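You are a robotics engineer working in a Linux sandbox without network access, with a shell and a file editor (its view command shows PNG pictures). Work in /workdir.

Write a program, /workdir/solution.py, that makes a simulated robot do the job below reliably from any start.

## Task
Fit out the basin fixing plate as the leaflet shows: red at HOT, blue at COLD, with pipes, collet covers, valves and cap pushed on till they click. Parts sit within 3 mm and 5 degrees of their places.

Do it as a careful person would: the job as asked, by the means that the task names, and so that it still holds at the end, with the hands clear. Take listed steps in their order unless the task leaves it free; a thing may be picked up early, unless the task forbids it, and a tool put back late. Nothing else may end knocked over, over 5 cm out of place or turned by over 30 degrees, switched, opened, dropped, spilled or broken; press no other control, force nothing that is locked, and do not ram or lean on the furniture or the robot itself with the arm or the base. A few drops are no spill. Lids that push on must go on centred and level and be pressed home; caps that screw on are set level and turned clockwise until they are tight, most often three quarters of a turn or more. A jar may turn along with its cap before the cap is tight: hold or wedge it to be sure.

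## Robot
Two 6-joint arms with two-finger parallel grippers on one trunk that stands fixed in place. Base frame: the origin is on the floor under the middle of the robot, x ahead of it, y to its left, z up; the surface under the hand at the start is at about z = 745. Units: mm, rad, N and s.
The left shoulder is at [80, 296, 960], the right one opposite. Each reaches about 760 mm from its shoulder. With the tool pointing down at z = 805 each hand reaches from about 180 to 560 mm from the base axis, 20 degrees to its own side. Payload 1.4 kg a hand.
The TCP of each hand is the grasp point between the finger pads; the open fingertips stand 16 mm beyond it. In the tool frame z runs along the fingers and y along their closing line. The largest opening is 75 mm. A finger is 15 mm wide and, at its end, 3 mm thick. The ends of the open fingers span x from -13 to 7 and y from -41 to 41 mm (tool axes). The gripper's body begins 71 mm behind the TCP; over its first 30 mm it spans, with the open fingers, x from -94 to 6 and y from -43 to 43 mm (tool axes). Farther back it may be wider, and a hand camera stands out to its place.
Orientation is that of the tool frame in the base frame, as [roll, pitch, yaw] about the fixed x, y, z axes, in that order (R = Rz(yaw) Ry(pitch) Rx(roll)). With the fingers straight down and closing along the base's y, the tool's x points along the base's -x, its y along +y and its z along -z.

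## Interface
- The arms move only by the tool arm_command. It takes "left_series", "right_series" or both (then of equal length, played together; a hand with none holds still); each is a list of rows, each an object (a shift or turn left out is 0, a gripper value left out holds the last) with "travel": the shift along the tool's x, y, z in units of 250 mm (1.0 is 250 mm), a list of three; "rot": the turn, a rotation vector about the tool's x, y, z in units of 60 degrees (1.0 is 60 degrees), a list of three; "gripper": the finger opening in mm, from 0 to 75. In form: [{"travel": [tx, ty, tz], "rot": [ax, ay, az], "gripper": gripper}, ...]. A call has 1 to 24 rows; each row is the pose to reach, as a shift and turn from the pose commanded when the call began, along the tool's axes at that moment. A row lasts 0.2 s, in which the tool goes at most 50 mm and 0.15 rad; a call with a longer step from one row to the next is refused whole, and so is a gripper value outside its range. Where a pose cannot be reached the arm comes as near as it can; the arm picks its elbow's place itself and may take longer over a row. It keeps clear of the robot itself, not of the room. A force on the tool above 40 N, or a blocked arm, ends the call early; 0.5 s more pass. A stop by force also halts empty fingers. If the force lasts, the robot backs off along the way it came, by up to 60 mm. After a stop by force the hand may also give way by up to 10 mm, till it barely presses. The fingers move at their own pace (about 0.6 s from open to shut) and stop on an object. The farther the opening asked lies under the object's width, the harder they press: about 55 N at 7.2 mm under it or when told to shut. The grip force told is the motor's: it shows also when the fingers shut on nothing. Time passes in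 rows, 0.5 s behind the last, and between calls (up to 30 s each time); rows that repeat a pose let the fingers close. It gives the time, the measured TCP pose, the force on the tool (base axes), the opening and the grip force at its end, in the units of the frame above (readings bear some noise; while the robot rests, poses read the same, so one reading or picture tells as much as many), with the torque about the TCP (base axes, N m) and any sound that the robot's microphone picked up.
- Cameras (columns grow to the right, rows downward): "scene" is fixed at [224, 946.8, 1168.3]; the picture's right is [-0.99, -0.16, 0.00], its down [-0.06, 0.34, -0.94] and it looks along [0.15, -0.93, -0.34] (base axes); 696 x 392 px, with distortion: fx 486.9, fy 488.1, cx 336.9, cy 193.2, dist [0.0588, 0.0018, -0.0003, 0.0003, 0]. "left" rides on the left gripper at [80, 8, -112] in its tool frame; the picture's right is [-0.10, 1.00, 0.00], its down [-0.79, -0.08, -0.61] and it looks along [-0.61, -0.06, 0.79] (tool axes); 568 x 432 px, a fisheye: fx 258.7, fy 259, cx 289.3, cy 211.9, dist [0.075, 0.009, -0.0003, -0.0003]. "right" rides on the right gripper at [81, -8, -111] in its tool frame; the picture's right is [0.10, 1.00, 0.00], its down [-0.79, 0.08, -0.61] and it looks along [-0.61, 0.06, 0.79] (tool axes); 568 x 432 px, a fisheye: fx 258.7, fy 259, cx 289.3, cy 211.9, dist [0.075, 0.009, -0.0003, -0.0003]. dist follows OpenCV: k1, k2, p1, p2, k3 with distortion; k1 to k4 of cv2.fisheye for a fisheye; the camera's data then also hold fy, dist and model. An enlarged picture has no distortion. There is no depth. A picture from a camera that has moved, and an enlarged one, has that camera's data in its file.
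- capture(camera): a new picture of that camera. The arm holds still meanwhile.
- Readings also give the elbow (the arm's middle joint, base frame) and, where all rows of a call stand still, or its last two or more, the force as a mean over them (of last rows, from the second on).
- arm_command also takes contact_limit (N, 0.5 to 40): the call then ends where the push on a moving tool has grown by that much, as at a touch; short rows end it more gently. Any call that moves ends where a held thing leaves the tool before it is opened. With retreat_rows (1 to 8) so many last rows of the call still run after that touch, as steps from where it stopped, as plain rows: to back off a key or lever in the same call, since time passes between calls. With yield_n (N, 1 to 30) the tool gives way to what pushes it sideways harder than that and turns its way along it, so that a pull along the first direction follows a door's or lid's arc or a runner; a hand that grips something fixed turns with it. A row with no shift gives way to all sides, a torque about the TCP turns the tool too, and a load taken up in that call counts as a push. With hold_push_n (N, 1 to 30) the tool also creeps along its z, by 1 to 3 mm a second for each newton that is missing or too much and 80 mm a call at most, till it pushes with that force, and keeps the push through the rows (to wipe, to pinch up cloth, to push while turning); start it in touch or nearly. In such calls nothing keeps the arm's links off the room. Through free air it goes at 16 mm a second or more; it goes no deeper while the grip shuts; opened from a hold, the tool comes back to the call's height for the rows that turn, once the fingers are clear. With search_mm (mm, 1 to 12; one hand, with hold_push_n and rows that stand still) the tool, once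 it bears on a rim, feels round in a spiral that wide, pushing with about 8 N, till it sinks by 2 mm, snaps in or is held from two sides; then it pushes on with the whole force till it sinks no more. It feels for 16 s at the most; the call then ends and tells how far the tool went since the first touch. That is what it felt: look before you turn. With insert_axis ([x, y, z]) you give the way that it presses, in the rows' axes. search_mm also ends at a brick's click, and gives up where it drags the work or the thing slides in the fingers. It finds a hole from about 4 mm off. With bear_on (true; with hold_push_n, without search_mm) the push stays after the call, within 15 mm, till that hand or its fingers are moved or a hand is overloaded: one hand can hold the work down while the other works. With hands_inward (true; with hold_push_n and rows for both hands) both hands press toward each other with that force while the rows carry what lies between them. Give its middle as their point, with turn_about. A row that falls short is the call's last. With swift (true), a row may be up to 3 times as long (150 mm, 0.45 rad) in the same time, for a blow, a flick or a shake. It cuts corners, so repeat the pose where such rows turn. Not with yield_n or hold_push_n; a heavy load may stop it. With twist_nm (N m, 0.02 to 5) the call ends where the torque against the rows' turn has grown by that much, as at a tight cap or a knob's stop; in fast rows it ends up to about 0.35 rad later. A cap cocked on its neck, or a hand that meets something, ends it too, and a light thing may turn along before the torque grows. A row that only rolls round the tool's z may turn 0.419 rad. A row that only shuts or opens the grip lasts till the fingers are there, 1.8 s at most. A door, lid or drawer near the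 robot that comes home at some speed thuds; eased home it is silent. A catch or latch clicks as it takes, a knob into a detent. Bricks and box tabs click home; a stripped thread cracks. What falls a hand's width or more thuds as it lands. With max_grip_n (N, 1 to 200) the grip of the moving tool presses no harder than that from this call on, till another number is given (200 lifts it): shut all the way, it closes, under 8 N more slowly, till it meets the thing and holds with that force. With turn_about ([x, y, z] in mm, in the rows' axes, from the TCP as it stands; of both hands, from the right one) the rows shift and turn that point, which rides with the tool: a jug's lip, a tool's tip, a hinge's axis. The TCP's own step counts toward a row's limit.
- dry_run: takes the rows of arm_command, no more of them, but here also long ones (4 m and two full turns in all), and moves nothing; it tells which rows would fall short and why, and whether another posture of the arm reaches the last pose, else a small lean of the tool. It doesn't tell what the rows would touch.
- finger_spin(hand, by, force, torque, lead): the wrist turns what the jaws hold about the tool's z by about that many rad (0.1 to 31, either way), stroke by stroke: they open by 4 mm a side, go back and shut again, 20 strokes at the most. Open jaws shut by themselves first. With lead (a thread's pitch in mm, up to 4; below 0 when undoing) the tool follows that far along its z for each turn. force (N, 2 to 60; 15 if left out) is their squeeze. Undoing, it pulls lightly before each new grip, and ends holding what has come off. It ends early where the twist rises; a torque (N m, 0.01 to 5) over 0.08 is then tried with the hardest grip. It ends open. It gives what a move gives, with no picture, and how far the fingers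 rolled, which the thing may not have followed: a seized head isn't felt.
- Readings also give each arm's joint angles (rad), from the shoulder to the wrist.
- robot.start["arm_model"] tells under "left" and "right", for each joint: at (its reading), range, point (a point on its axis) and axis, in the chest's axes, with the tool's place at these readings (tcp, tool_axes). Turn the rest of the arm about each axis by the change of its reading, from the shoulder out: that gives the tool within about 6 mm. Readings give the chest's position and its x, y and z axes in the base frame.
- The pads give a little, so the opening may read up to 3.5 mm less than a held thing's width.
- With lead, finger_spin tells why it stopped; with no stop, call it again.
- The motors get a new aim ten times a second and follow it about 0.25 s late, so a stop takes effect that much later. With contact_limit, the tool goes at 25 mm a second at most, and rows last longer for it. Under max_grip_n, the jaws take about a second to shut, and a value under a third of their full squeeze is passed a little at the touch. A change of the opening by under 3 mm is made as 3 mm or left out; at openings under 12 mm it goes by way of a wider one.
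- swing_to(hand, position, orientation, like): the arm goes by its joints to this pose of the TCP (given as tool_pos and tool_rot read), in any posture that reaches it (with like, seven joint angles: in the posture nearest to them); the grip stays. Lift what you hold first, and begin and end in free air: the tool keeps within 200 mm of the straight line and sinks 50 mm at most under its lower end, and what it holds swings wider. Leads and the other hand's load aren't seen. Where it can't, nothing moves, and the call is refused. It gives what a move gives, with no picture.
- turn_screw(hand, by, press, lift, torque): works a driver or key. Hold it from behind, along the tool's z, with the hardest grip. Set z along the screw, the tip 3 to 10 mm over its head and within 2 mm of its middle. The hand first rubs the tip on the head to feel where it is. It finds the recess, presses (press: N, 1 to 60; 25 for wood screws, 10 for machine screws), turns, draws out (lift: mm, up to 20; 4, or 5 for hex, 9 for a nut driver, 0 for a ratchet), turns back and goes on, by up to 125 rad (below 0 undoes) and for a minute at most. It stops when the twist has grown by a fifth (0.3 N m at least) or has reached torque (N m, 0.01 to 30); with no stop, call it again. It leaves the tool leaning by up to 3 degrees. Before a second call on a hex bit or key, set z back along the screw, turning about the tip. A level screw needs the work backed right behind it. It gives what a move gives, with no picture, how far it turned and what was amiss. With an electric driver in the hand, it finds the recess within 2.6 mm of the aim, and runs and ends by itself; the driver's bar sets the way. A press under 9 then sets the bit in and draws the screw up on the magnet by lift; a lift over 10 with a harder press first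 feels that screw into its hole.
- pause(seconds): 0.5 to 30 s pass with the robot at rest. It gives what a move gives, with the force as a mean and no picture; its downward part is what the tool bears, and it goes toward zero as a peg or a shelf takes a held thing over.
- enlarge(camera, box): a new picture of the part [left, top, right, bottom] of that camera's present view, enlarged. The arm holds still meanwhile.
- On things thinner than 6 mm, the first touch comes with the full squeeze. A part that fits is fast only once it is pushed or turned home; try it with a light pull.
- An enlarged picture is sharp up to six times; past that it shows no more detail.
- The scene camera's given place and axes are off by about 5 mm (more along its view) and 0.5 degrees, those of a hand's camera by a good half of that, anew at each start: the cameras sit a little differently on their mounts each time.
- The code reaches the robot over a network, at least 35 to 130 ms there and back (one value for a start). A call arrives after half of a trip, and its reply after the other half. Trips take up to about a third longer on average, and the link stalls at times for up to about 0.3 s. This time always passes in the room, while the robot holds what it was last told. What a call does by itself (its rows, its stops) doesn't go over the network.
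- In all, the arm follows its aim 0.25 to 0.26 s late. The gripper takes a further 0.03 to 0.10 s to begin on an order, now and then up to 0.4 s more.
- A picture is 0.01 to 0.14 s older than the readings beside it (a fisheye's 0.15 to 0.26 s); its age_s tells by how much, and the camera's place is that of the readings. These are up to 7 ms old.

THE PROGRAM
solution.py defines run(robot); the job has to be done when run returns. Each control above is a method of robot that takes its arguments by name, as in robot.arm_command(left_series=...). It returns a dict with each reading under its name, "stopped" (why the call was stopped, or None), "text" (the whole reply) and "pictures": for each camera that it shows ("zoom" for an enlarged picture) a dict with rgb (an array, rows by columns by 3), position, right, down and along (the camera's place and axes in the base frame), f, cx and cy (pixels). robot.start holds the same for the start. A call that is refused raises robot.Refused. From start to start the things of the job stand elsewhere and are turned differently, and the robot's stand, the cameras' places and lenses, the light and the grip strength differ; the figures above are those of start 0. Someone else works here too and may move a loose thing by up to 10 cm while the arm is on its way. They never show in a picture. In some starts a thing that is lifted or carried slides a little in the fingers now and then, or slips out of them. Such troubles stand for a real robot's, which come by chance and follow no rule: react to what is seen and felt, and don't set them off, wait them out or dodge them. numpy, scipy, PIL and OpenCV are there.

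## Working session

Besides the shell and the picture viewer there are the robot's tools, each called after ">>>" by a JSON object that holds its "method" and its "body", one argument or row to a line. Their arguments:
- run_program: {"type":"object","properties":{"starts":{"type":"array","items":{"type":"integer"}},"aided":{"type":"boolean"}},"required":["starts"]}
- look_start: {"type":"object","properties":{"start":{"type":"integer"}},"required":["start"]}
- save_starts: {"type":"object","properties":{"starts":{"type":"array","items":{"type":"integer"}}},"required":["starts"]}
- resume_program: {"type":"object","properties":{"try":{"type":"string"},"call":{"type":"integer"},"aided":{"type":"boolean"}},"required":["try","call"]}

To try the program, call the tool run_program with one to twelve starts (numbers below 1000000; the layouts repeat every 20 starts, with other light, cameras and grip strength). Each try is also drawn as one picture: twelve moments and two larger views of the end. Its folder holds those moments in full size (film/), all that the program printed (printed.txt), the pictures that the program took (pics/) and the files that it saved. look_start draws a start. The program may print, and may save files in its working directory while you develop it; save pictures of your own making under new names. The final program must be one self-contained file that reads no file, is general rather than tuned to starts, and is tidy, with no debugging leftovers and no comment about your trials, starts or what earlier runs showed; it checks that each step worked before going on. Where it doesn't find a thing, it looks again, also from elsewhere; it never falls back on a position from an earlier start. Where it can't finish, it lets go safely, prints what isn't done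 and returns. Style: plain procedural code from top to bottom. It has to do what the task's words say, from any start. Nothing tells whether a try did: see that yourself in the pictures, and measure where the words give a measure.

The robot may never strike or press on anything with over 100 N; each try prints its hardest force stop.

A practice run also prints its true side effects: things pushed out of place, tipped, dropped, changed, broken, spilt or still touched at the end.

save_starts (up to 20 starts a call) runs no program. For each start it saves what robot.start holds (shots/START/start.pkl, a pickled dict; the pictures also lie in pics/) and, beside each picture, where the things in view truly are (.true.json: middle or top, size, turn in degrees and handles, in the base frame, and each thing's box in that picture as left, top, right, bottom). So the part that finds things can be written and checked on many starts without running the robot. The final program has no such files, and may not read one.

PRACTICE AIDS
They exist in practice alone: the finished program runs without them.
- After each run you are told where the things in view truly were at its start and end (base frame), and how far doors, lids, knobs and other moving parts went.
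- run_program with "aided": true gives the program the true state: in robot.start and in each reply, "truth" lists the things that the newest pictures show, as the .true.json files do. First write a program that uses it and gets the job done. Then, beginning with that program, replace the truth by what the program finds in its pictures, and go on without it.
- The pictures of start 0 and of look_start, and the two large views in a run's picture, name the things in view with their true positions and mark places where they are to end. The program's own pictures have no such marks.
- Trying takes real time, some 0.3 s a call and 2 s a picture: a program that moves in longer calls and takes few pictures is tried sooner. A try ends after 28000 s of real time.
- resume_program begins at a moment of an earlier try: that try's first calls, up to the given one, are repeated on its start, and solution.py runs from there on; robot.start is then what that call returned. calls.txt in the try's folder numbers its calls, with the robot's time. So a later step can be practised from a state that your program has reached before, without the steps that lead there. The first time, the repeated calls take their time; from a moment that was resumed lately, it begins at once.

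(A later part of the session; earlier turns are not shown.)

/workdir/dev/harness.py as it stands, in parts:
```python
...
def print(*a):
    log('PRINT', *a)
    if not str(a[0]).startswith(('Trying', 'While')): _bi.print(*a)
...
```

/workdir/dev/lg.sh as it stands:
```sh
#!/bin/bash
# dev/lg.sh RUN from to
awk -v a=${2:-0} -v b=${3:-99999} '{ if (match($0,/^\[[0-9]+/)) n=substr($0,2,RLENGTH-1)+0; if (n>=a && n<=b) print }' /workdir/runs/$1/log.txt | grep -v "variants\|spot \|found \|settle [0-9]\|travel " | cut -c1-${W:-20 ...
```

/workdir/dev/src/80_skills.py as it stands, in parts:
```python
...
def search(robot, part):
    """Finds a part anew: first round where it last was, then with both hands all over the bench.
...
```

View /tmp/m.png

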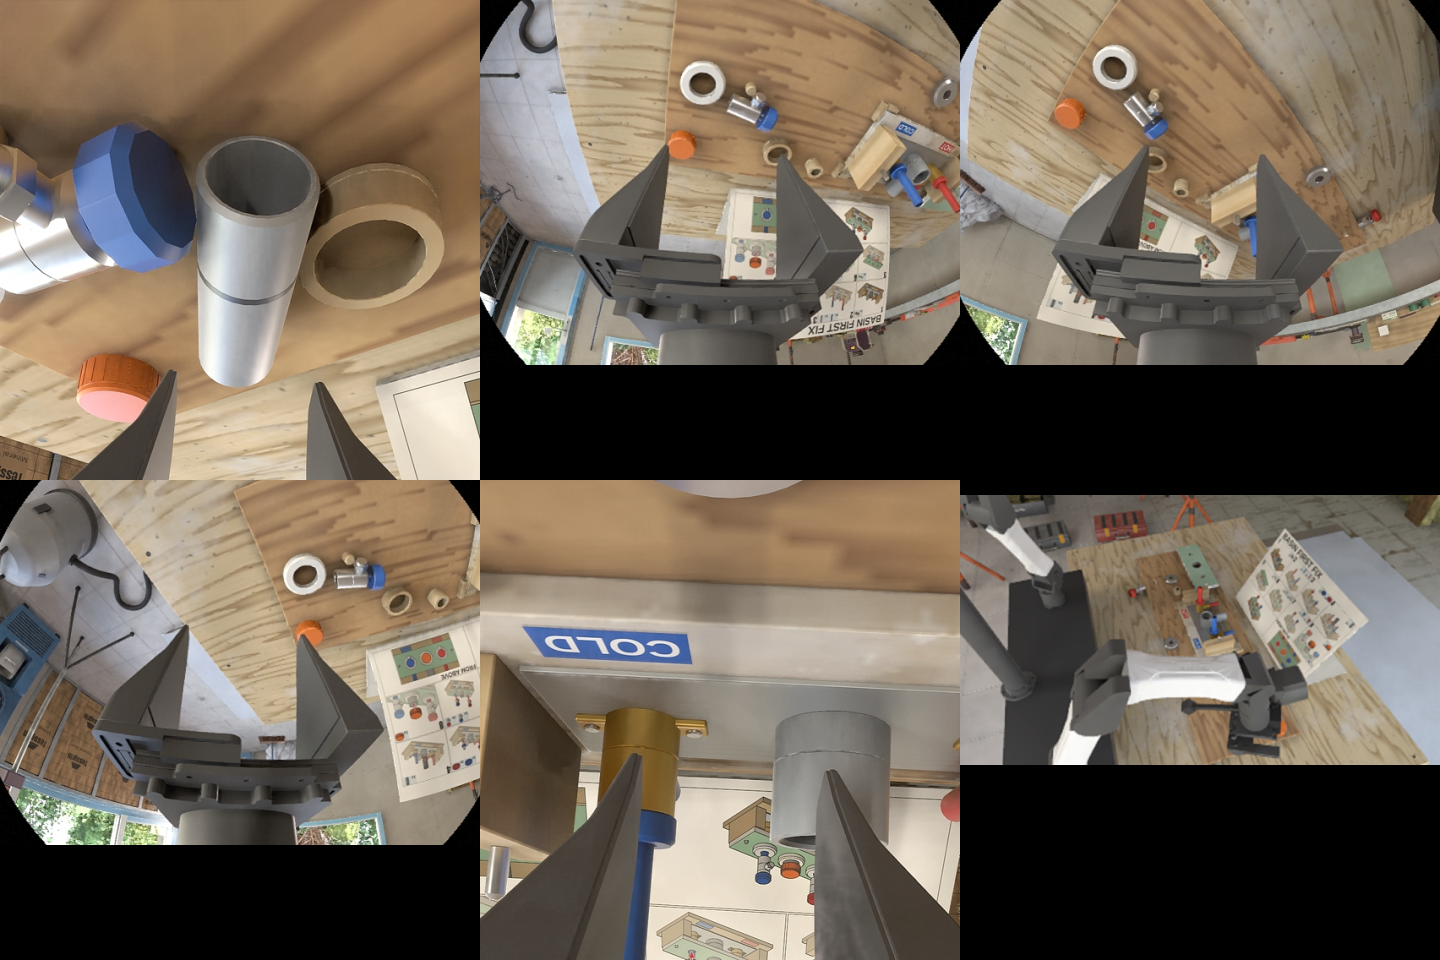

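```bash
cd /workdir && for x in 023_start52:410 026_start108:415 026_start90:475 030_start70:381 031_start70:189 032_start71:589; do r=${x%:*}; n=${x#*:}; echo "== $x"; W=175 dev/lg.sh $r $((n-3)) $n | grep -E "at grasp|gripped|lifted|>>"; done
python3 - <<'E'
import glob,re,numpy as np,collections
W=collections.defaultdict(list)
for f in sorted(glob.glob('/workdir/runs/0[23]*/log.txt')):
    k=None
    for l in open(f):
        m=re.search(r"\] plan (.*?) [\d.]+ \[\('\w+', (-?\d+)",l)
        if m: k=('waste' if 'waste' in m.group(1) else m.group(1).split()[-1], abs(int(m.group(2)))>46)
        m=re.search(r' (gripped|lifted) .* w ([\d.]+)',l)
        if m and k and k[0] in('waste','valve'): W[k+(m.group(1),)].append(float(m.group(2)))
for k in sorted(W): print(k,len(W[k]),np.percentile(W[k],[0,10,50,90,100]).round(1))
E
```

```text
== 023_start52:410
[408 996s]   at grasp [-0.4  0.3 -0.6] 0.17 [-0.9  0.8  2.9]
[409 998s]    gripped [-256.1  288.6    0.6   57.1    1.4] F [2.7 0.6 3.4] lag [  6.3  14.3  14.6 -13.4  -4.6  -4.4] w 32.2
[410 1000s]    >> arm_command {} ['stopped in row 6 (left hand): the held thing left the tool; the commanded pose is now the measured one']
== 026_start108:415
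[413 1033s]   at grasp [-0.4  0.5  0.4] 0.31 [ 0.1 -1.7  2.5]
[414 1034s]    gripped [-137.5  274.7   13.1   10.5  -56.1] F [ 1.3 -1.3  3.4] lag [ -3.7  11.6  20.1 -11.3  12.1  -6.4] w 32.4
[415 1036s]    >> arm_command {} ['stopped in row 6 (left hand): the held thing left the tool; the commanded pose is now the measured one']
== 026_start90:475
[473 1123s]   at grasp [-0.4  1.4 -0.3] 0.21 [-5.2  2.7  1.4]
[474 1125s]    gripped [   2.8 -346.3   12.8  -48.8  -29.5] F [-3.1  1.1  1.8] lag [  6.1  22.6 -18.  -12.7  11.    8.1] w 33.2
[475 1128s]    >> arm_command {} ['stopped in row 12 (right hand): the held thing left the tool; the commanded pose is now the measured one']
== 030_start70:381
[378 924s]   at grasp [ 1.  -0.4  0.1] 0.51 [ 0.6 -1.1  2.6]
[379 925s]    gripped [-123.2  302.6   29.2  -52.4    2.1] F [-0.2 -1.4  5.2] lag [ -7.1  10.6  12.3 -14.8 -11.4 -11.4] w 32.1
[380 928s]    lifted [-123.5  302.7   71.7  -52.4    2. ] F [-0.3  0.1 -5.1] lag [ -3.2 -21.6 -21.    2.5  -5.5  -6.3] w 32.1
[381 931s]    >> arm_command {} ['stopped in row 9 (left hand): the held thing left the tool; the commanded pose is now the measured one']
== 031_start70:189
[187 476s]   at grasp [1.2 0.2 0.1] 0.51 [-7.  -1.3  1.4]
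[188 477s]    gripped [ -15.2 -215.6   15.7   56.7   -7.9] F [-7.7 -2.5  1.6] lag [  5.4  27.2 -12.3  10.2   4.4   7.2] w 30.2
[189 480s]    >> arm_command {} ['stopped in row 9 (right hand): the held thing left the tool; the commanded pose is now the measured one']
== 032_start71:589
[587 1359s]   at grasp [ 0.  -1.4 -0.2] 0.86 [-2.6 -0.4  1.1]
[588 1360s]    gripped [ -75.9 -428.    13.3   50.2   26.9] F [-9.   1.5  1.1] lag [ -3.3  18.   -2.1  -4.8 -11.8  10.5] w 32.5
[589 1362s]    >> arm_command {} ['stopped in row 8 (right hand): the held thing left the tool; the commanded pose is now the measured one']
('valve', False, 'gripped') 172 [31.8 32.1 32.8 33.1 39.9]
('valve', False, 'lifted') 168 [31.8 32.1 32.8 33.1 39.9]
('valve', True, 'gripped') 81 [31.9 32.1 32.5 33.  33.2]
('valve', True, 'lifted') 78 [31.9 32.1 32.5 33.  33.2]
('waste', False, 'gripped') 124 [12.2 12.4 30.4 31.1 31.4]
('waste', False, 'lifted') 118 [12.2 12.3 30.4 31.1 31.4]
('waste', True, 'gripped') 37 [30.  30.2 30.5 31.  31.1]
('waste', True, 'lifted') 35 [30.  30.  30.5 31.  31.1]
```

```bash
cd /workdir && grep -n -B1 -A9 "^FINGERS\|def finger_shape" dev/src/30_models.py | cut -c1-170
python3 - <<'E'
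import glob,re,numpy as np,collections
W=collections.defaultdict(list); N=collections.Counter()
for f in sorted(glob.glob('/workdir/runs/0[23]*/log.txt')):
    k=None; fresh=False
    for l in open(f):
        m=re.search(r"\] plan (.*?) [\d.]+ \[\('\w+', (-?\d+)",l)
        if m: k=['waste' if 'waste' in m.group(1) else m.group(1).split()[-1], int(m.group(2))]
        if 'handover plan' in l: k=['patch',90]
        if '] pick up' in l: k=None
        m=re.search(r' gripped \[([^\]]*)\]',l)
        if m and k:
            v=np.array(m.group(1).split(),float); lying=np.hypot(*v[3:])>40; fresh=True; N[k[0],bool(lying)]+=1
        m=re.search(r'in hand .* shift \[([^\]]*)\] turn \[([^\]]*)\]',l)
        if m and k and fresh and k[0] in('waste','valve','pipe'):
            fresh=False; W[k[0],'lying' if lying else 'standing',abs(k[1])>46,k[1]>0].append(np.array((m.group(1)+' '+m.group(2)).split(),float))
print(sorted(N.items()))
for k in sorted(W): a=np.array(W[k]); print(k,len(a),'across',np.percentile(a[:,0],[0,10,50,90,100]).round(1),'swing',np.percentile(a[:,4],[0,10,50,90,100]).round(1))
E
```

```text
76-
77:def finger_shape(side):
78-    """A finger in the tool's axes, with its gripping face at y = 0."""
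79-    levels = [(z, x0, x1, *sorted((side * y0, side * y1))) for z, x0, x1, y0, y1 in FINGER_SECTIONS]
80-    return shape([slabs(levels[a:b], "black") for a, b in ((0, 3), (2, 4), (3, 5), (4, 7))])
81-
82-
83-def palm_shape(side):
84-    """The gripper's body, wrist and camera in the tool's axes."""
85-    wrist = pose((-44, 0, 0))
86-    return shape([box((-84, 7.5), (-43, 43), (-91, -70), "black"), rod(30, -200, -91, "black", wrist, 12),
--
112-PLINTH = shape([box((-200, 168), (-500, 500), (700, 895), "black")])
113:FINGERS = {side: finger_shape(side) for side in (1, -1)}
114-LINKS = [shape([rod(radius, -30, length + 30, "black", sides=8)]) for radius, length in ((48, 264), (42, 252), (35, 74))]
115-SIDE = {"left": 1, "right": -1}
116-OTHER = {"left": "right", "right": "left"}
117-PALM = {hand: palm_shape(side) for hand, side in SIDE.items()}
[(('cap', False), 69), (('collar', False), 69), (('cover', False), 184), (('cover', True), 1), (('patch', False), 71), (('pipe', False), 164), (('rose', False), 136), (('valve', False), 115), (('valve', True), 134), (('waste', False), 57), (('waste', True), 66)]
('pipe', 'standing', False, True) 164 across [-5.3 -2.1 -0.9  0.9  6. ] swing [-3.9 -0.6 -0.1  0.7  2.8]
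('valve', 'lying', False, False) 47 across [-2.4 -0.5  0.8  2.7  9.2] swing [-12.2  -3.   -1.6   0.1   1.6]
('valve', 'lying', False, True) 6 across [-1.8 -1.6 -1.2 -0.2 -0.2] swing [0.1 0.6 1.1 1.4 1.4]
('valve', 'lying', True, False) 27 across [-4.2 -2.4 -0.7  0.8  2.5] swing [-2.2 -1.6 -0.5  0.7  3.1]
('valve', 'lying', True, True) 49 across [-3.2 -1.7 -0.5  0.7  5.2] swing [-4.7 -1.1  0.5  1.9  4. ]
('valve', 'standing', False, True) 112 across [-2.9 -1.3 -0.1  1.1  3.8] swing [-4.3 -0.6 -0.3 -0.   0.3]
('waste', 'lying', False, False) 13 across [-0.9 -0.7  0.2  1.3  2.2] swing [-1.6 -0.7  0.   0.4  0.9]
('waste', 'lying', False, True) 16 across [-4.6 -0.8 -0.5  0.2  4.8] swing [-4.6 -0.7 -0.4  0.2  2.2]
('waste', 'lying', True, False) 8 across [-1.1 -1.  -0.   0.4  0.6] swing [-1.4 -1.1 -0.4  0.5  2. ]
('waste', 'lying', True, True) 27 across [-3.1 -1.3  0.4  3.8  5.1] swing [-2.6 -1.7 -0.1  0.5  1.3]
('waste', 'standing', False, True) 51 across [-3.7 -1.2 -0.3  0.6  1.2] swing [-0.9 -0.3  0.1  0.5  1.2]
```

```bash
cd /workdir && ls && ls dev dev/src && ls runs | tail -8 && cmp solution.py dev/final_033.py && wc -l dev/src/*
```

```text
__pycache__
dev
pics
runs
shots
solution.py
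start0
truth_all.txt
dev:
b.sh
ba.py
ba2.py
ba3.py
base.py
build.py
c1.py
c2.py
c3.py
c4.py
c4a.py
c5.py
c6.py
c7.py
c8.py
c9.py
d1.py
d2.py
d3.py
d4.py
d5.py
d6.py
data.py
dims1.py
dims2.py
dims3.py
ed.py
final_027.py
final_033.py
harness.py
kin.py
kin0.py
lg.sh
lib.py
mock.py
mont.py
ortho.py
p1.py
p10.py
p11.py
p2.py
p3.py
p4.py
p5.py
p6.py
p7.py
p8.py
p9.py
rebuild.py
s1.py
s2.py
s3.py
s4.py
s5.py
s6.py
scenecams.pkl
sm.py
src
src_025
src_026
src_027
src_029
st1.py
st2.py
st3.py
t1.py
t_all.py
t_cal.py
t_drag.py
t_settle.py
t_survey.py
tr.py
unused.py
vf.py
vm.py
x1.py
x2.py
x3.py
x4.py
x_common.py

dev/src:
00_head.py
10_poses.py
20_mesh.py
30_models.py
35_kit.py
40_fit.py
50_arm.py
55_calibrate.py
60_find.py
65_parts.py
70_survey.py
75_plan.py
80_skills.py
90_job.py
034_start129
034_start131
034_start132
034_start133
035_start135
035_start136
035_start138
035_start139
    11 dev/src/00_head.py
    75 dev/src/10_poses.py
   120 dev/src/20_mesh.py
   117 dev/src/30_models.py
    58 dev/src/35_kit.py
   139 dev/src/40_fit.py
   340 dev/src/50_arm.py
   120 dev/src/55_calibrate.py
   134 dev/src/60_find.py
   212 dev/src/65_parts.py
    60 dev/src/70_survey.py
   349 dev/src/75_plan.py
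   443 dev/src/80_skills.py
   133 dev/src/90_job.py
  2311 total
Run 033 (final_033): only 144 ran (OK); simulator could not run the other 11.
Run 034 (final_033): 129,131,132,133 all OK, no retries printed (132,133 patch handed over).
Run 035 (final_033): 135,138,139 OK; 136 FAILED (waste pipe slipped, ended on the floor).
```

```bash
cd /workdir && cat dev/src/75_plan*
```

```text
# ---------------------------------------------------------------- planning grips and ways

TIP = 10.5
STAND_OFF = 45.0
HOVER = 12.0
LEEWAY = 2.0
SPINS = 24
PATCH_PITCH = 24.0
NOWHERE = np.full((1, 3), 1e4)
FINGER_SKIN = {side: skin(FINGERS[side], 5) for side in (1, -1)}
PALM_SKIN = {hand: skin(PALM[hand], 12) for hand in SIDE}


def hand_skin(hand, opening):
    return np.vstack([FINGER_SKIN[side] + side * opening / 2 * Y for side in (1, -1)] + [PALM_SKIN[hand]])


def room(hand, q, opening, obstacles, load=None):
    """The least gap (mm) that a posture leaves round the arm and the points it carries; less counts the farther from the tips."""
    T, links = true_tool(hand, q, 0, ARM[hand]["error"]), apply(WORLD["base"], chain(hand, q)[0][1:])
    points = hand_skin(hand, opening) if load is None else np.vstack([hand_skin(hand, opening), load])
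    gaps = clearance(apply(T, points), obstacles, 32) - 0.03 * (np.linalg.norm(points * (1, 0, 1) - TIP * Z, axis=1) - 15).clip(0)
    arm = np.vstack([np.linspace(links[0], links[1], 8), np.linspace(links[1], links[2], 3)])
    return min(gaps.min(), clearance(arm, obstacles, 70).min() - 38)


def travel(robot, hand, goal, grip=None):
    """Takes the arm by its joints to a posture or a tool pose, over whatever is in the way.

    The fingers narrow first and widen last.
    """
    regain_aim(robot, hand)
    arm, obstacles = ARM[hand], in_the_way(hand)
    start, goal = posture(hand), goal if goal.ndim == 1 else motor_angles(hand, goal)
    if ease(goal) < 0:
        raise Trouble("a place is out of reach")
    load = apply(arm["held"], skin(arm["part"]["body"], 8)) if arm["part"] else None
    narrowing = grip is not None and grip < arm["opening"]
    opening = grip if narrowing else arm["opening"]
    ends = [room(hand, q, opening, obstacles, load) for q in (start, goal)]

    def spare(corners):
        least = 99.0
        for a, b in zip(corners, corners[1:]):
            for q in np.linspace(a, b, int(abs(b - a).max() / 0.05) + 2)[1:]:
                wanted = min(18, *(0.7 * gap + 40 * abs(q - end).max() for gap, end in zip(ends, (start, goal))))
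                least = min(least, room(hand, q, opening, obstacles, load) - wanted)
                if least < -10:
                    return least
        return least

    def raised(q, by):
        return np.clip(q - by * np.array([0, 1, -0.25 * (by > 0.2), 0, 0, 0]), JOINT_LOW + 0.05, JOINT_HIGH - 0.05)

    rises = sorted(((a, b) for a in (0, 0.15, 0.3, 0.5, 0.8) for b in (0, 0.15, 0.3, 0.5, 0.8)), key=sum)
    best, most = None, -10
    for a, b in rises:
        corners = [start] + [raised(q, by) for q, by in ((start, a), (goal, b)) if by] + [goal]
        gap = spare(corners)
        if gap > most:
            best, most = corners, gap
        if gap >= 0:
            break
    #D log('   travel', hand, (a, b), most, np.array(ends))
    if best is None:
        raise Trouble("no way is free for the arm")
    if not follow(robot, hand, [q for a, b in zip(best, best[1:]) for q in joint_line(a, b)], grip=grip if narrowing else None):
        raise Trouble("the arm was stopped on its way")
    regain_aim(robot, hand)
    if grip is not None and grip > opening + 2:
        send(robot, hand, [arm["aim"]], grip=grip)


def grasps(kind, every=False):
    """Tool poses in a part's frame. Round parts are taken across, at each lean from SPINS sides; the patch by a long edge.

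    With every, they include those that only serve to pick the part up.
    """
    if kind == "patch":
        return np.array([turn(Z, side) @ pose((-39, along, 6)) @ turn(Z, slant) @ turn(Y, 90) @ turn(Z, roll)
                         for side in (0, 180) for along in range(-75, 76, 15)
                         for slant in range(-40, 41, 10) for roll in (90, -90)])
    first, last = ((-90, 90) if every else (-30, 45)) if kind in RINGS else (-150, 150) if every else (-127.5, 127.5)
    heights, result = range(8, 81, 8) if every and kind in ("pipe", "waste") else GRIP_HEIGHTS[kind], []
    for lean in np.arange(first, last + 1, 7.5):
        least = 1.6 + 5.5 * np.cos(np.radians(lean)) + 6.2 * abs(np.sin(np.radians(lean)))
        sides = [pose(axes=tool_axes(360 * k / SPINS, lean)) @ pose(-TIP * Z) for k in range(SPINS)]
        result += [shifted(side, max(height, least) * Z) for height in heights for side in sides]
    return np.array(result)


def is_low_patch(part, T):
    return part["kind"] == "patch" and T[2, 3] < BLOCK_TOP - 10


def tipped(T, grasp, edge):
    """The patch at T with its gripped side turned up about the near (-1) or the far (1) lower edge."""
    side = -np.sign(grasp[0, 3])
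    return T @ pose(45 * edge * side * X) @ turn(Y, side * PATCH_PITCH) @ pose(-45 * edge * side * X)


def reach_pose(part, T, grasp):
    """The tool's pose for taking a part at T. For a low patch it is pitched, with the lower finger just under the edge."""
    return tipped(T, grasp, -1) @ pose(7 * Z) @ grasp if is_low_patch(part, T) else T @ grasp


def opening_for(part, taking):
    return min(WIDTH[part["kind"]] + (20 if taking and part["kind"] != "waste" else 12), 75)


def rise_for(part, T):
    """How far a part at T has to be lifted straight up to be free."""
    if on_its_axis(part, T):
        return max(part["entry"] - T[2, 3], 0) + 30
    return 50.0 if part["kind"] == "patch" else 42.0


def grip_room(hand, part, T, grasp, taking, obstacles):
    """The room to spare (mm) for coming to a part at T, and for lifting it from there; below zero it cuts into the margins."""
    at, opening, spare = reach_pose(part, T, grasp), opening_for(part, taking), 4.0
    shut = tipped(T, grasp, 1) @ grasp if is_low_patch(part, T) else at
    itself, margin = ([], 1.5) if part["kind"] == "patch" else ([(part["body"], T)], 3.5)
    coming = [(at, 0.7), (shifted(at, 3 * Z), margin)] + [(at @ pose(-back * Z), margin) for back in (15, 30, STAND_OFF)]
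    checks = [(place, wanted, opening, itself) for place, wanted in coming]
    checks += [(shifted(shut, share * rise_for(part, T) * Z), 3.5, WIDTH[part["kind"]], []) for share in (0.33, 0.66, 1)]
    for k, (place, wanted, width, more) in enumerate(checks):
        q = motor_angles(hand, place)
        gap = room(hand, q, width, obstacles + more) - wanted + part["margin_cut"] if ease(q) > 0.04 else -np.inf
        if gap < -2 * LEEWAY:
            return gap
        spare = min(spare, gap) if 0 < k < len(coming) or gap < 0 else spare
    return spare


def out_of_sight(hand, part, grasp, obstacles):
    """The share of a part that other things hide from the hand's camera as it comes for this grip."""
    camera = reach_pose(part, part["pose"], grasp) @ pose(-STAND_OFF * Z) @ ARM[hand]["mount"]
    return hidden(apply(part["pose"], part["skin"][::7]), camera[:3, 3], obstacles).mean()


def tightness(spare):
    """The cost of a grip with this room to spare."""
    return 0.3 * (4 - spare) + 2.5 * max(-spare, 0) if spare > -LEEWAY else np.inf


def free_spots(part, avoid=NOWHERE):
    """Level places in front of the robot with nothing near them, nor any of the points to avoid."""
    grid = apply(WORLD["base"], np.c_[np.mgrid[270:500:20, -440:441:20].reshape(2, -1).T, np.zeros(12 * 45)])
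    others, spots = things(part), []
    inward = np.minimum(140 - abs(grid[:, 0] + 20), 440 - abs(grid[:, 1]))
    grid[:, 2] = np.where(inward > 0, 0, BENCH)
    tall = [(solid(body["hulls"][1:]), T) if body is BOARD else (body, T) for body, T in others if body is not BENCH_TOP]
    gap = np.minimum(clearance(grid + 6 * Z, tall, 110), np.linalg.norm(grid[:, None, :2] - avoid[:, :2], axis=2).min(1))
    level = (abs(inward) > (24 if part["body"]["radius"] < 30 else 36)) & (abs(grid[:, 1]) < 470)
    for k in np.argsort(-gap):
        if level[k] and gap[k] > 52 and all(np.linalg.norm(grid[k] - other) > 55 for other in spots):
            spots.append(grid[k])
    return spots[:36]


def set_on(body, T, place):
    """T shifted so that the body stands on a place, with its middle above it."""
    return shifted(T, place - apply(T, body["middle"]) * (1, 1, 0) - lowest(body, T) * Z)


def stopovers(part):
    """Poses in which a part can be set down on its way: each with whether it may be turned about its axis, and a cost."""
    kind, result = part["kind"], []
    lying = [turn(Y, 85) @ turn(Z, roll) for roll in (90, -90)] if kind == "valve" else [turn(Y, 90)]
    for place in free_spots(part) if kind != "patch" else ():
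        if kind != "pipe":
            result.append((pose(place), True, 0.0))
        if kind not in RINGS and part["pose"][2, 2] < 0.7:
            result += [(set_on(part["body"], turn(Z, yaw) @ rest, place), False, 1.0)
                       for yaw in range(0, 360, 30) for rest in lying]
    return result


def posture_costs(part, tools):
    """For each hand and tool pose, a cost by the arm's posture and by mishaps with this part; infinite where it cannot be."""
    outline = np.array([(-94, 0, -58, 1), (97, 0, -112, 1), (0, 43, -71, 1), (0, -43, -71, 1),
                        (-44, 0, -200, 1), (-125, 0, -200, 1)], float)
    ahead, above = inverse(WORLD["base"])[0] @ tools @ outline.T, tools[:, 2] @ outline.T
    plinth = apply(WORLD["base"], PLINTH["corners"])[:, 2].max()
    clear = (above > np.where(ahead > PLINTH["corners"][:, 0].max(), BENCH, plinth)).all(1)
    costs = np.full((2, len(tools)), np.inf)
    for k, hand in enumerate(SIDE):
        error = ARM[hand]["error"]
        q = joints_for(hand, inverse(true_base(hand, error)) @ tools[clear]) - error[:6]
        cost = 4 * (0.35 - ease(q)).clip(0) + 0.3 * (q[:, 4] - np.pi / 2) ** 2 + 0.05 * q[:, 5] ** 2
        costs[k, clear] = np.where(ease(q) > 0.07 + 0.02 * WEIGHT[part["kind"]], cost, np.inf)
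    for at in part["mishaps"]:
        costs += 2 * ((tools[:, :3, 2] @ at[:3, 2] > 0.96) & (np.linalg.norm(tools[:, :3, 3] - at[:3, 3], axis=1) < 70))
    closing_slope, tilt = abs(tools[:, 2, 1]), np.arccos(-tools[:, 2, 2].clip(-1, 1))
    return costs + (0 if part["kind"] == "patch" else 3 * closing_slope ** 2 + 0.5 * tilt ** 2)


def grip_costs(part, T, options):
    """The same for each hand and grasp of a part at T."""
    tools = np.array([reach_pose(part, T, grasp) for grasp in options]) if part["kind"] == "patch" else T @ options
    return posture_costs(part, tools)


def cheapest(costs, spare):
    """The index of the least cost once the tightness that spare(index) tells is added, or None."""
    best, least = None, np.inf
    for flat in np.argsort(costs, axis=None)[:3000]:
        index = np.unravel_index(flat, costs.shape)
        if costs[index] >= least:
            break
        cost = costs[index] + tightness(spare(*index))
        if cost < least:
            best, least = index, cost
    return best


def plan_pick_up(part, obstacles):
    """The best hand and grasp for just picking a part up, or None."""
    options, T, hands = grasps(part["kind"], every=True), part["pose"], list(SIDE)
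    best = cheapest(grip_costs(part, T, options), lambda h, g: grip_room(hands[h], part, T, options[g], True, obstacles))
    #D log('pick up', part['name'], best and (hands[best[0]], options[best[1]][:3, 3], options[best[1]][:3, 2] * 10, grip_room(hands[best[0]], part, T, options[best[1]], True, obstacles)))
    return best and (hands[best[0]], options[best[1]])


def plan_lay_down(hand, avoid):
    """A pose on a free spot at which the part in the hand can be let go, to tip over as little as may be."""
    part, held = ARM[hand]["part"], ARM[hand]["held"]
    body, kind, grasp, obstacles = part["body"], part["kind"], inverse(held), things()
    if kind == "patch":
        turns, tips = [tipped(np.eye(4), grasp, 1)], [PATCH_PITCH]
    else:
        turns = [pose(axes=tool_axes(0, tilt)) @ held for tilt in range(-90, 91, 3)]
        tilts = [angle(T[:3, 2], Z) for T in turns]
        tips = [tilt if kind in RINGS or tilt < 2.5 and kind != "pipe" else 8 + abs(tilt - 90) for tilt in tilts]
    ways = [(set_on(body, turn(Z, yaw) @ T, np.zeros(3)), tip)
            for T, tip in zip(turns, tips) if tip < 50 for yaw in range(0, 360, 15)]
    places = [(shifted(T, place), 0.1 * tip + 0.04 * k) for k, place in enumerate(free_spots(part, avoid)) for T, tip in ways]
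    places += [(tipped(part["last"] @ turn(Z, yaw), grasp, 1), -9) for yaw in (0, 180) if kind == "patch"]

    def spare(k):
        T = places[k][0]
        postures = [motor_angles(hand, at) for at in (T @ grasp, T @ grasp @ pose(-STAND_OFF * Z), shifted(T @ grasp, 50 * Z))]
        gaps = [room(hand, q, opening_for(part, True), obstacles) if ease(q) > 0.04 else -np.inf for q in postures]
        return min(gaps[0] - 0.7, min(gaps[1:]) - 5, clearance(apply(T, part["skin"]) + 4 * Z, obstacles).min() - 3)

    tools = np.array([T for T, _ in places]).reshape(-1, 4, 4) @ grasp
    best = cheapest(posture_costs(part, tools)[list(SIDE).index(hand)] + [cost for _, cost in places], spare)
    if best is None:
        raise Trouble(f"there is no place to put the {part['name']} down")
    #D log('lay down', part['name'], show(places[best[0]][0]), places[best[0]][1], spare(*best))
    return places[best[0]][0]


def plan(part, obstacles):
    """The first leg (hand, grasp, where to) of the cheapest way, by stopovers if need be, to get a part to its seat; or None.

    The room for a grip is checked only once a way uses it. Till then the grip counts as doubtful, more so round by round.
    """
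    kind, options, started = part["kind"], grasps(part["kind"]), on_its_axis(part, part["pose"])
    seats = [(seat_of(part) @ turn(Z, yaw), kind not in ("valve", "patch"), 0.0)
             for yaw in ((0, 180) if kind == "patch" else (0,))]
    places = [(part["pose"], False, 0.0)] + seats + ([] if started else stopovers(part))
    costs = np.stack([grip_costs(part, T, options) + extra for T, _, extra in places], 1)
    for p, (T, _, _) in enumerate([] if started else seats, 1):
        entering = grip_costs(part, shifted(T, (part["entry"] + HOVER - T[2, 3]) * Z), options)
        costs[:, p] = entering.clip(costs[:, p], costs[:, p] + 2.5)
    lean = np.degrees(np.arccos(-options[:, 2, 2].clip(-1, 1)))
    if kind == "patch":
        costs[:, 0] += (options[:, 1, 3] / 60) ** 2 + 2 * options[:, 1, 2] ** 2
    elif kind in CLICKING:
        costs[:, 1] += 0.03 * (GRIP_HEIGHTS[kind][0] - (options @ (0, 0, TIP, 1))[:, 2]).clip(0)
        costs[:, 1] += 2 * (options[:, 2, 0] > 0) + (lean / 45) ** 2
        costs[:, 1] += np.where(lean > 46, np.inf if kind == "valve" or started else 6, 0)
    index = np.arange(len(options))
    nodes = [(p, k) for p, (_, round_, _) in enumerate(places) for k in range(SPINS if round_ else 1)]
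    place = np.array([p for p, _ in nodes])
    grasp = np.array([index - index % SPINS + (index + k) % SPINS if k else index for _, k in nodes])
    goals, checked = (place > 0) & (place <= len(seats)), np.zeros(costs.shape, bool)

    def check(h, p, g):
        if not checked[h, p, g] and np.isfinite(costs[h, p, g]):
            spare = grip_room(list(SIDE)[h], part, places[p][0], options[g], not 0 < p <= len(seats), obstacles)
            costs[h, p, g] += tightness(spare) if p or started or kind == "patch" or spare > -1 else np.inf
            if not p and np.isfinite(costs[h, p, g]):
                costs[h, p, g] += 5 * out_of_sight(list(SIDE)[h], part, options[g], obstacles) ** 2
        checked[h, p, g] = True

    for h, p, g in np.argwhere(np.isfinite(costs[:, :1 + len(seats)])):
        check(h, p, g)
    for doubt in np.arange(1, 5, 0.01):
        table = (costs + doubt * ~checked).astype(np.float32)[:, place[:, None], grasp]
        to_go = np.where(goals, 0, np.inf).astype(np.float32)
        for _ in range(3):
            holding = (table + to_go[:, None])[:, 1:].min(1)
            to_go = np.where(goals, 0, 3 + (table + holding[:, None]).min((0, 2)))
        if not np.isfinite(to_go[0]):
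            return None
        node, legs = 0, []
        while not goals[node]:
            h, g = np.unravel_index((table[:, node] + holding).argmin(), holding.shape)
            after = 1 + (table[h, 1:, g] + to_go[1:]).argmin()
            legs, node = legs + [(h, g, node, after)], after
        steps = [(h, place[n], grasp[n, g]) for h, g, *ends in legs for n in ends]
        if all(checked[step] for step in steps):
            h, g, _, after = legs[0]
            #D log('plan', part['name'], to_go[0], [(list(SIDE)[h], round(lean[g] * np.sign(options[g, 2, 0] * -1 + 1e-9)), 'seat' if goals[b] else (places[place[b]][0][:3, 3].round().astype(int).tolist(), round(angle(places[place[b]][0][:3, 2], Z)))) for h, g, a, b in legs], 'spots', len(places), 'rounds', round((doubt - 1) * 100))
            return list(SIDE)[h], options[g], places[place[after]][0] @ turn(Z, 360 * nodes[after][1] / SPINS)
        for step in steps:
            check(*step)
    return None


def plan_handover(part, obstacles):
    """A way for the patch from one hand to the other: hand, grasp, the place in the air, the other's grasp and the seat."""
    options = grasps("patch")
    off_centre = (options[:, 1, 3] / 90) ** 2 + options[:, 1, 2] ** 2
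    seats = [seat_of(part) @ turn(Z, yaw) for yaw in (0, 180)]

    def usable(T, taking):
        costs = grip_costs(part, T, options) + off_centre
        for h, g in np.argwhere(np.isfinite(costs)):
            costs[h, g] += tightness(grip_room(list(SIDE)[h], part, T, options[g], taking, obstacles))
        return costs

    taking, placing = usable(part["pose"], True), np.array([usable(seat, False) for seat in seats])
    places = [WORLD["base"] @ pose((x, y, 1010)) @ turn(Z, yaw)
              for x in (500, 550) for y in (-80, 0, 80) for yaw in range(0, 360, 30)]
    holding = np.array([grip_costs(part, T, options) for T in places])
    ways = []
    for h, hand in enumerate(SIDE):
        first, second = (np.flatnonzero(np.isfinite(costs)) for costs in (taking[h], placing[:, 1 - h].min(0)))
        air = holding[:, h][:, first, None] + holding[:, 1 - h][:, None, second]
        total = air.min(0) + taking[h, first, None] + placing[:, 1 - h, second].min(0)
        ways += [(total[a, b], hand, first[a], second[b], air[:, a, b].argmin()) for a, b in np.argwhere(np.isfinite(total))]
    for _, hand, first, second, place in sorted(ways):
        other, T = OTHER[hand], places[place]
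        if all(clearance(apply(options[second] @ pose(-coming * Z), hand_skin(other, 50)),
                         hand_shapes(hand, options[first] @ pose(-leaving * Z), 50)).min() > 15
               for coming, leaving in ((0, 0), (STAND_OFF, 0), (0, STAND_OFF))):
            if min(grip_room(who, part, T, options[g], True, obstacles) for who, g in ((hand, first), (other, second))) >= 0:
                #D log('handover plan', _, hand, options[first][:3, 3], options[first][:3, 2], options[second][:3, 3], options[second][:3, 2], show(T), heading(T[:3, 0]))
                return hand, options[first], T, options[second], seats[placing[:, list(SIDE).index(other), second].argmin()]
    return None


def plan_leg(part, obstacles):
    return plan(part, obstacles) or (plan_handover(part, obstacles) if part["kind"] == "patch" else None)
```

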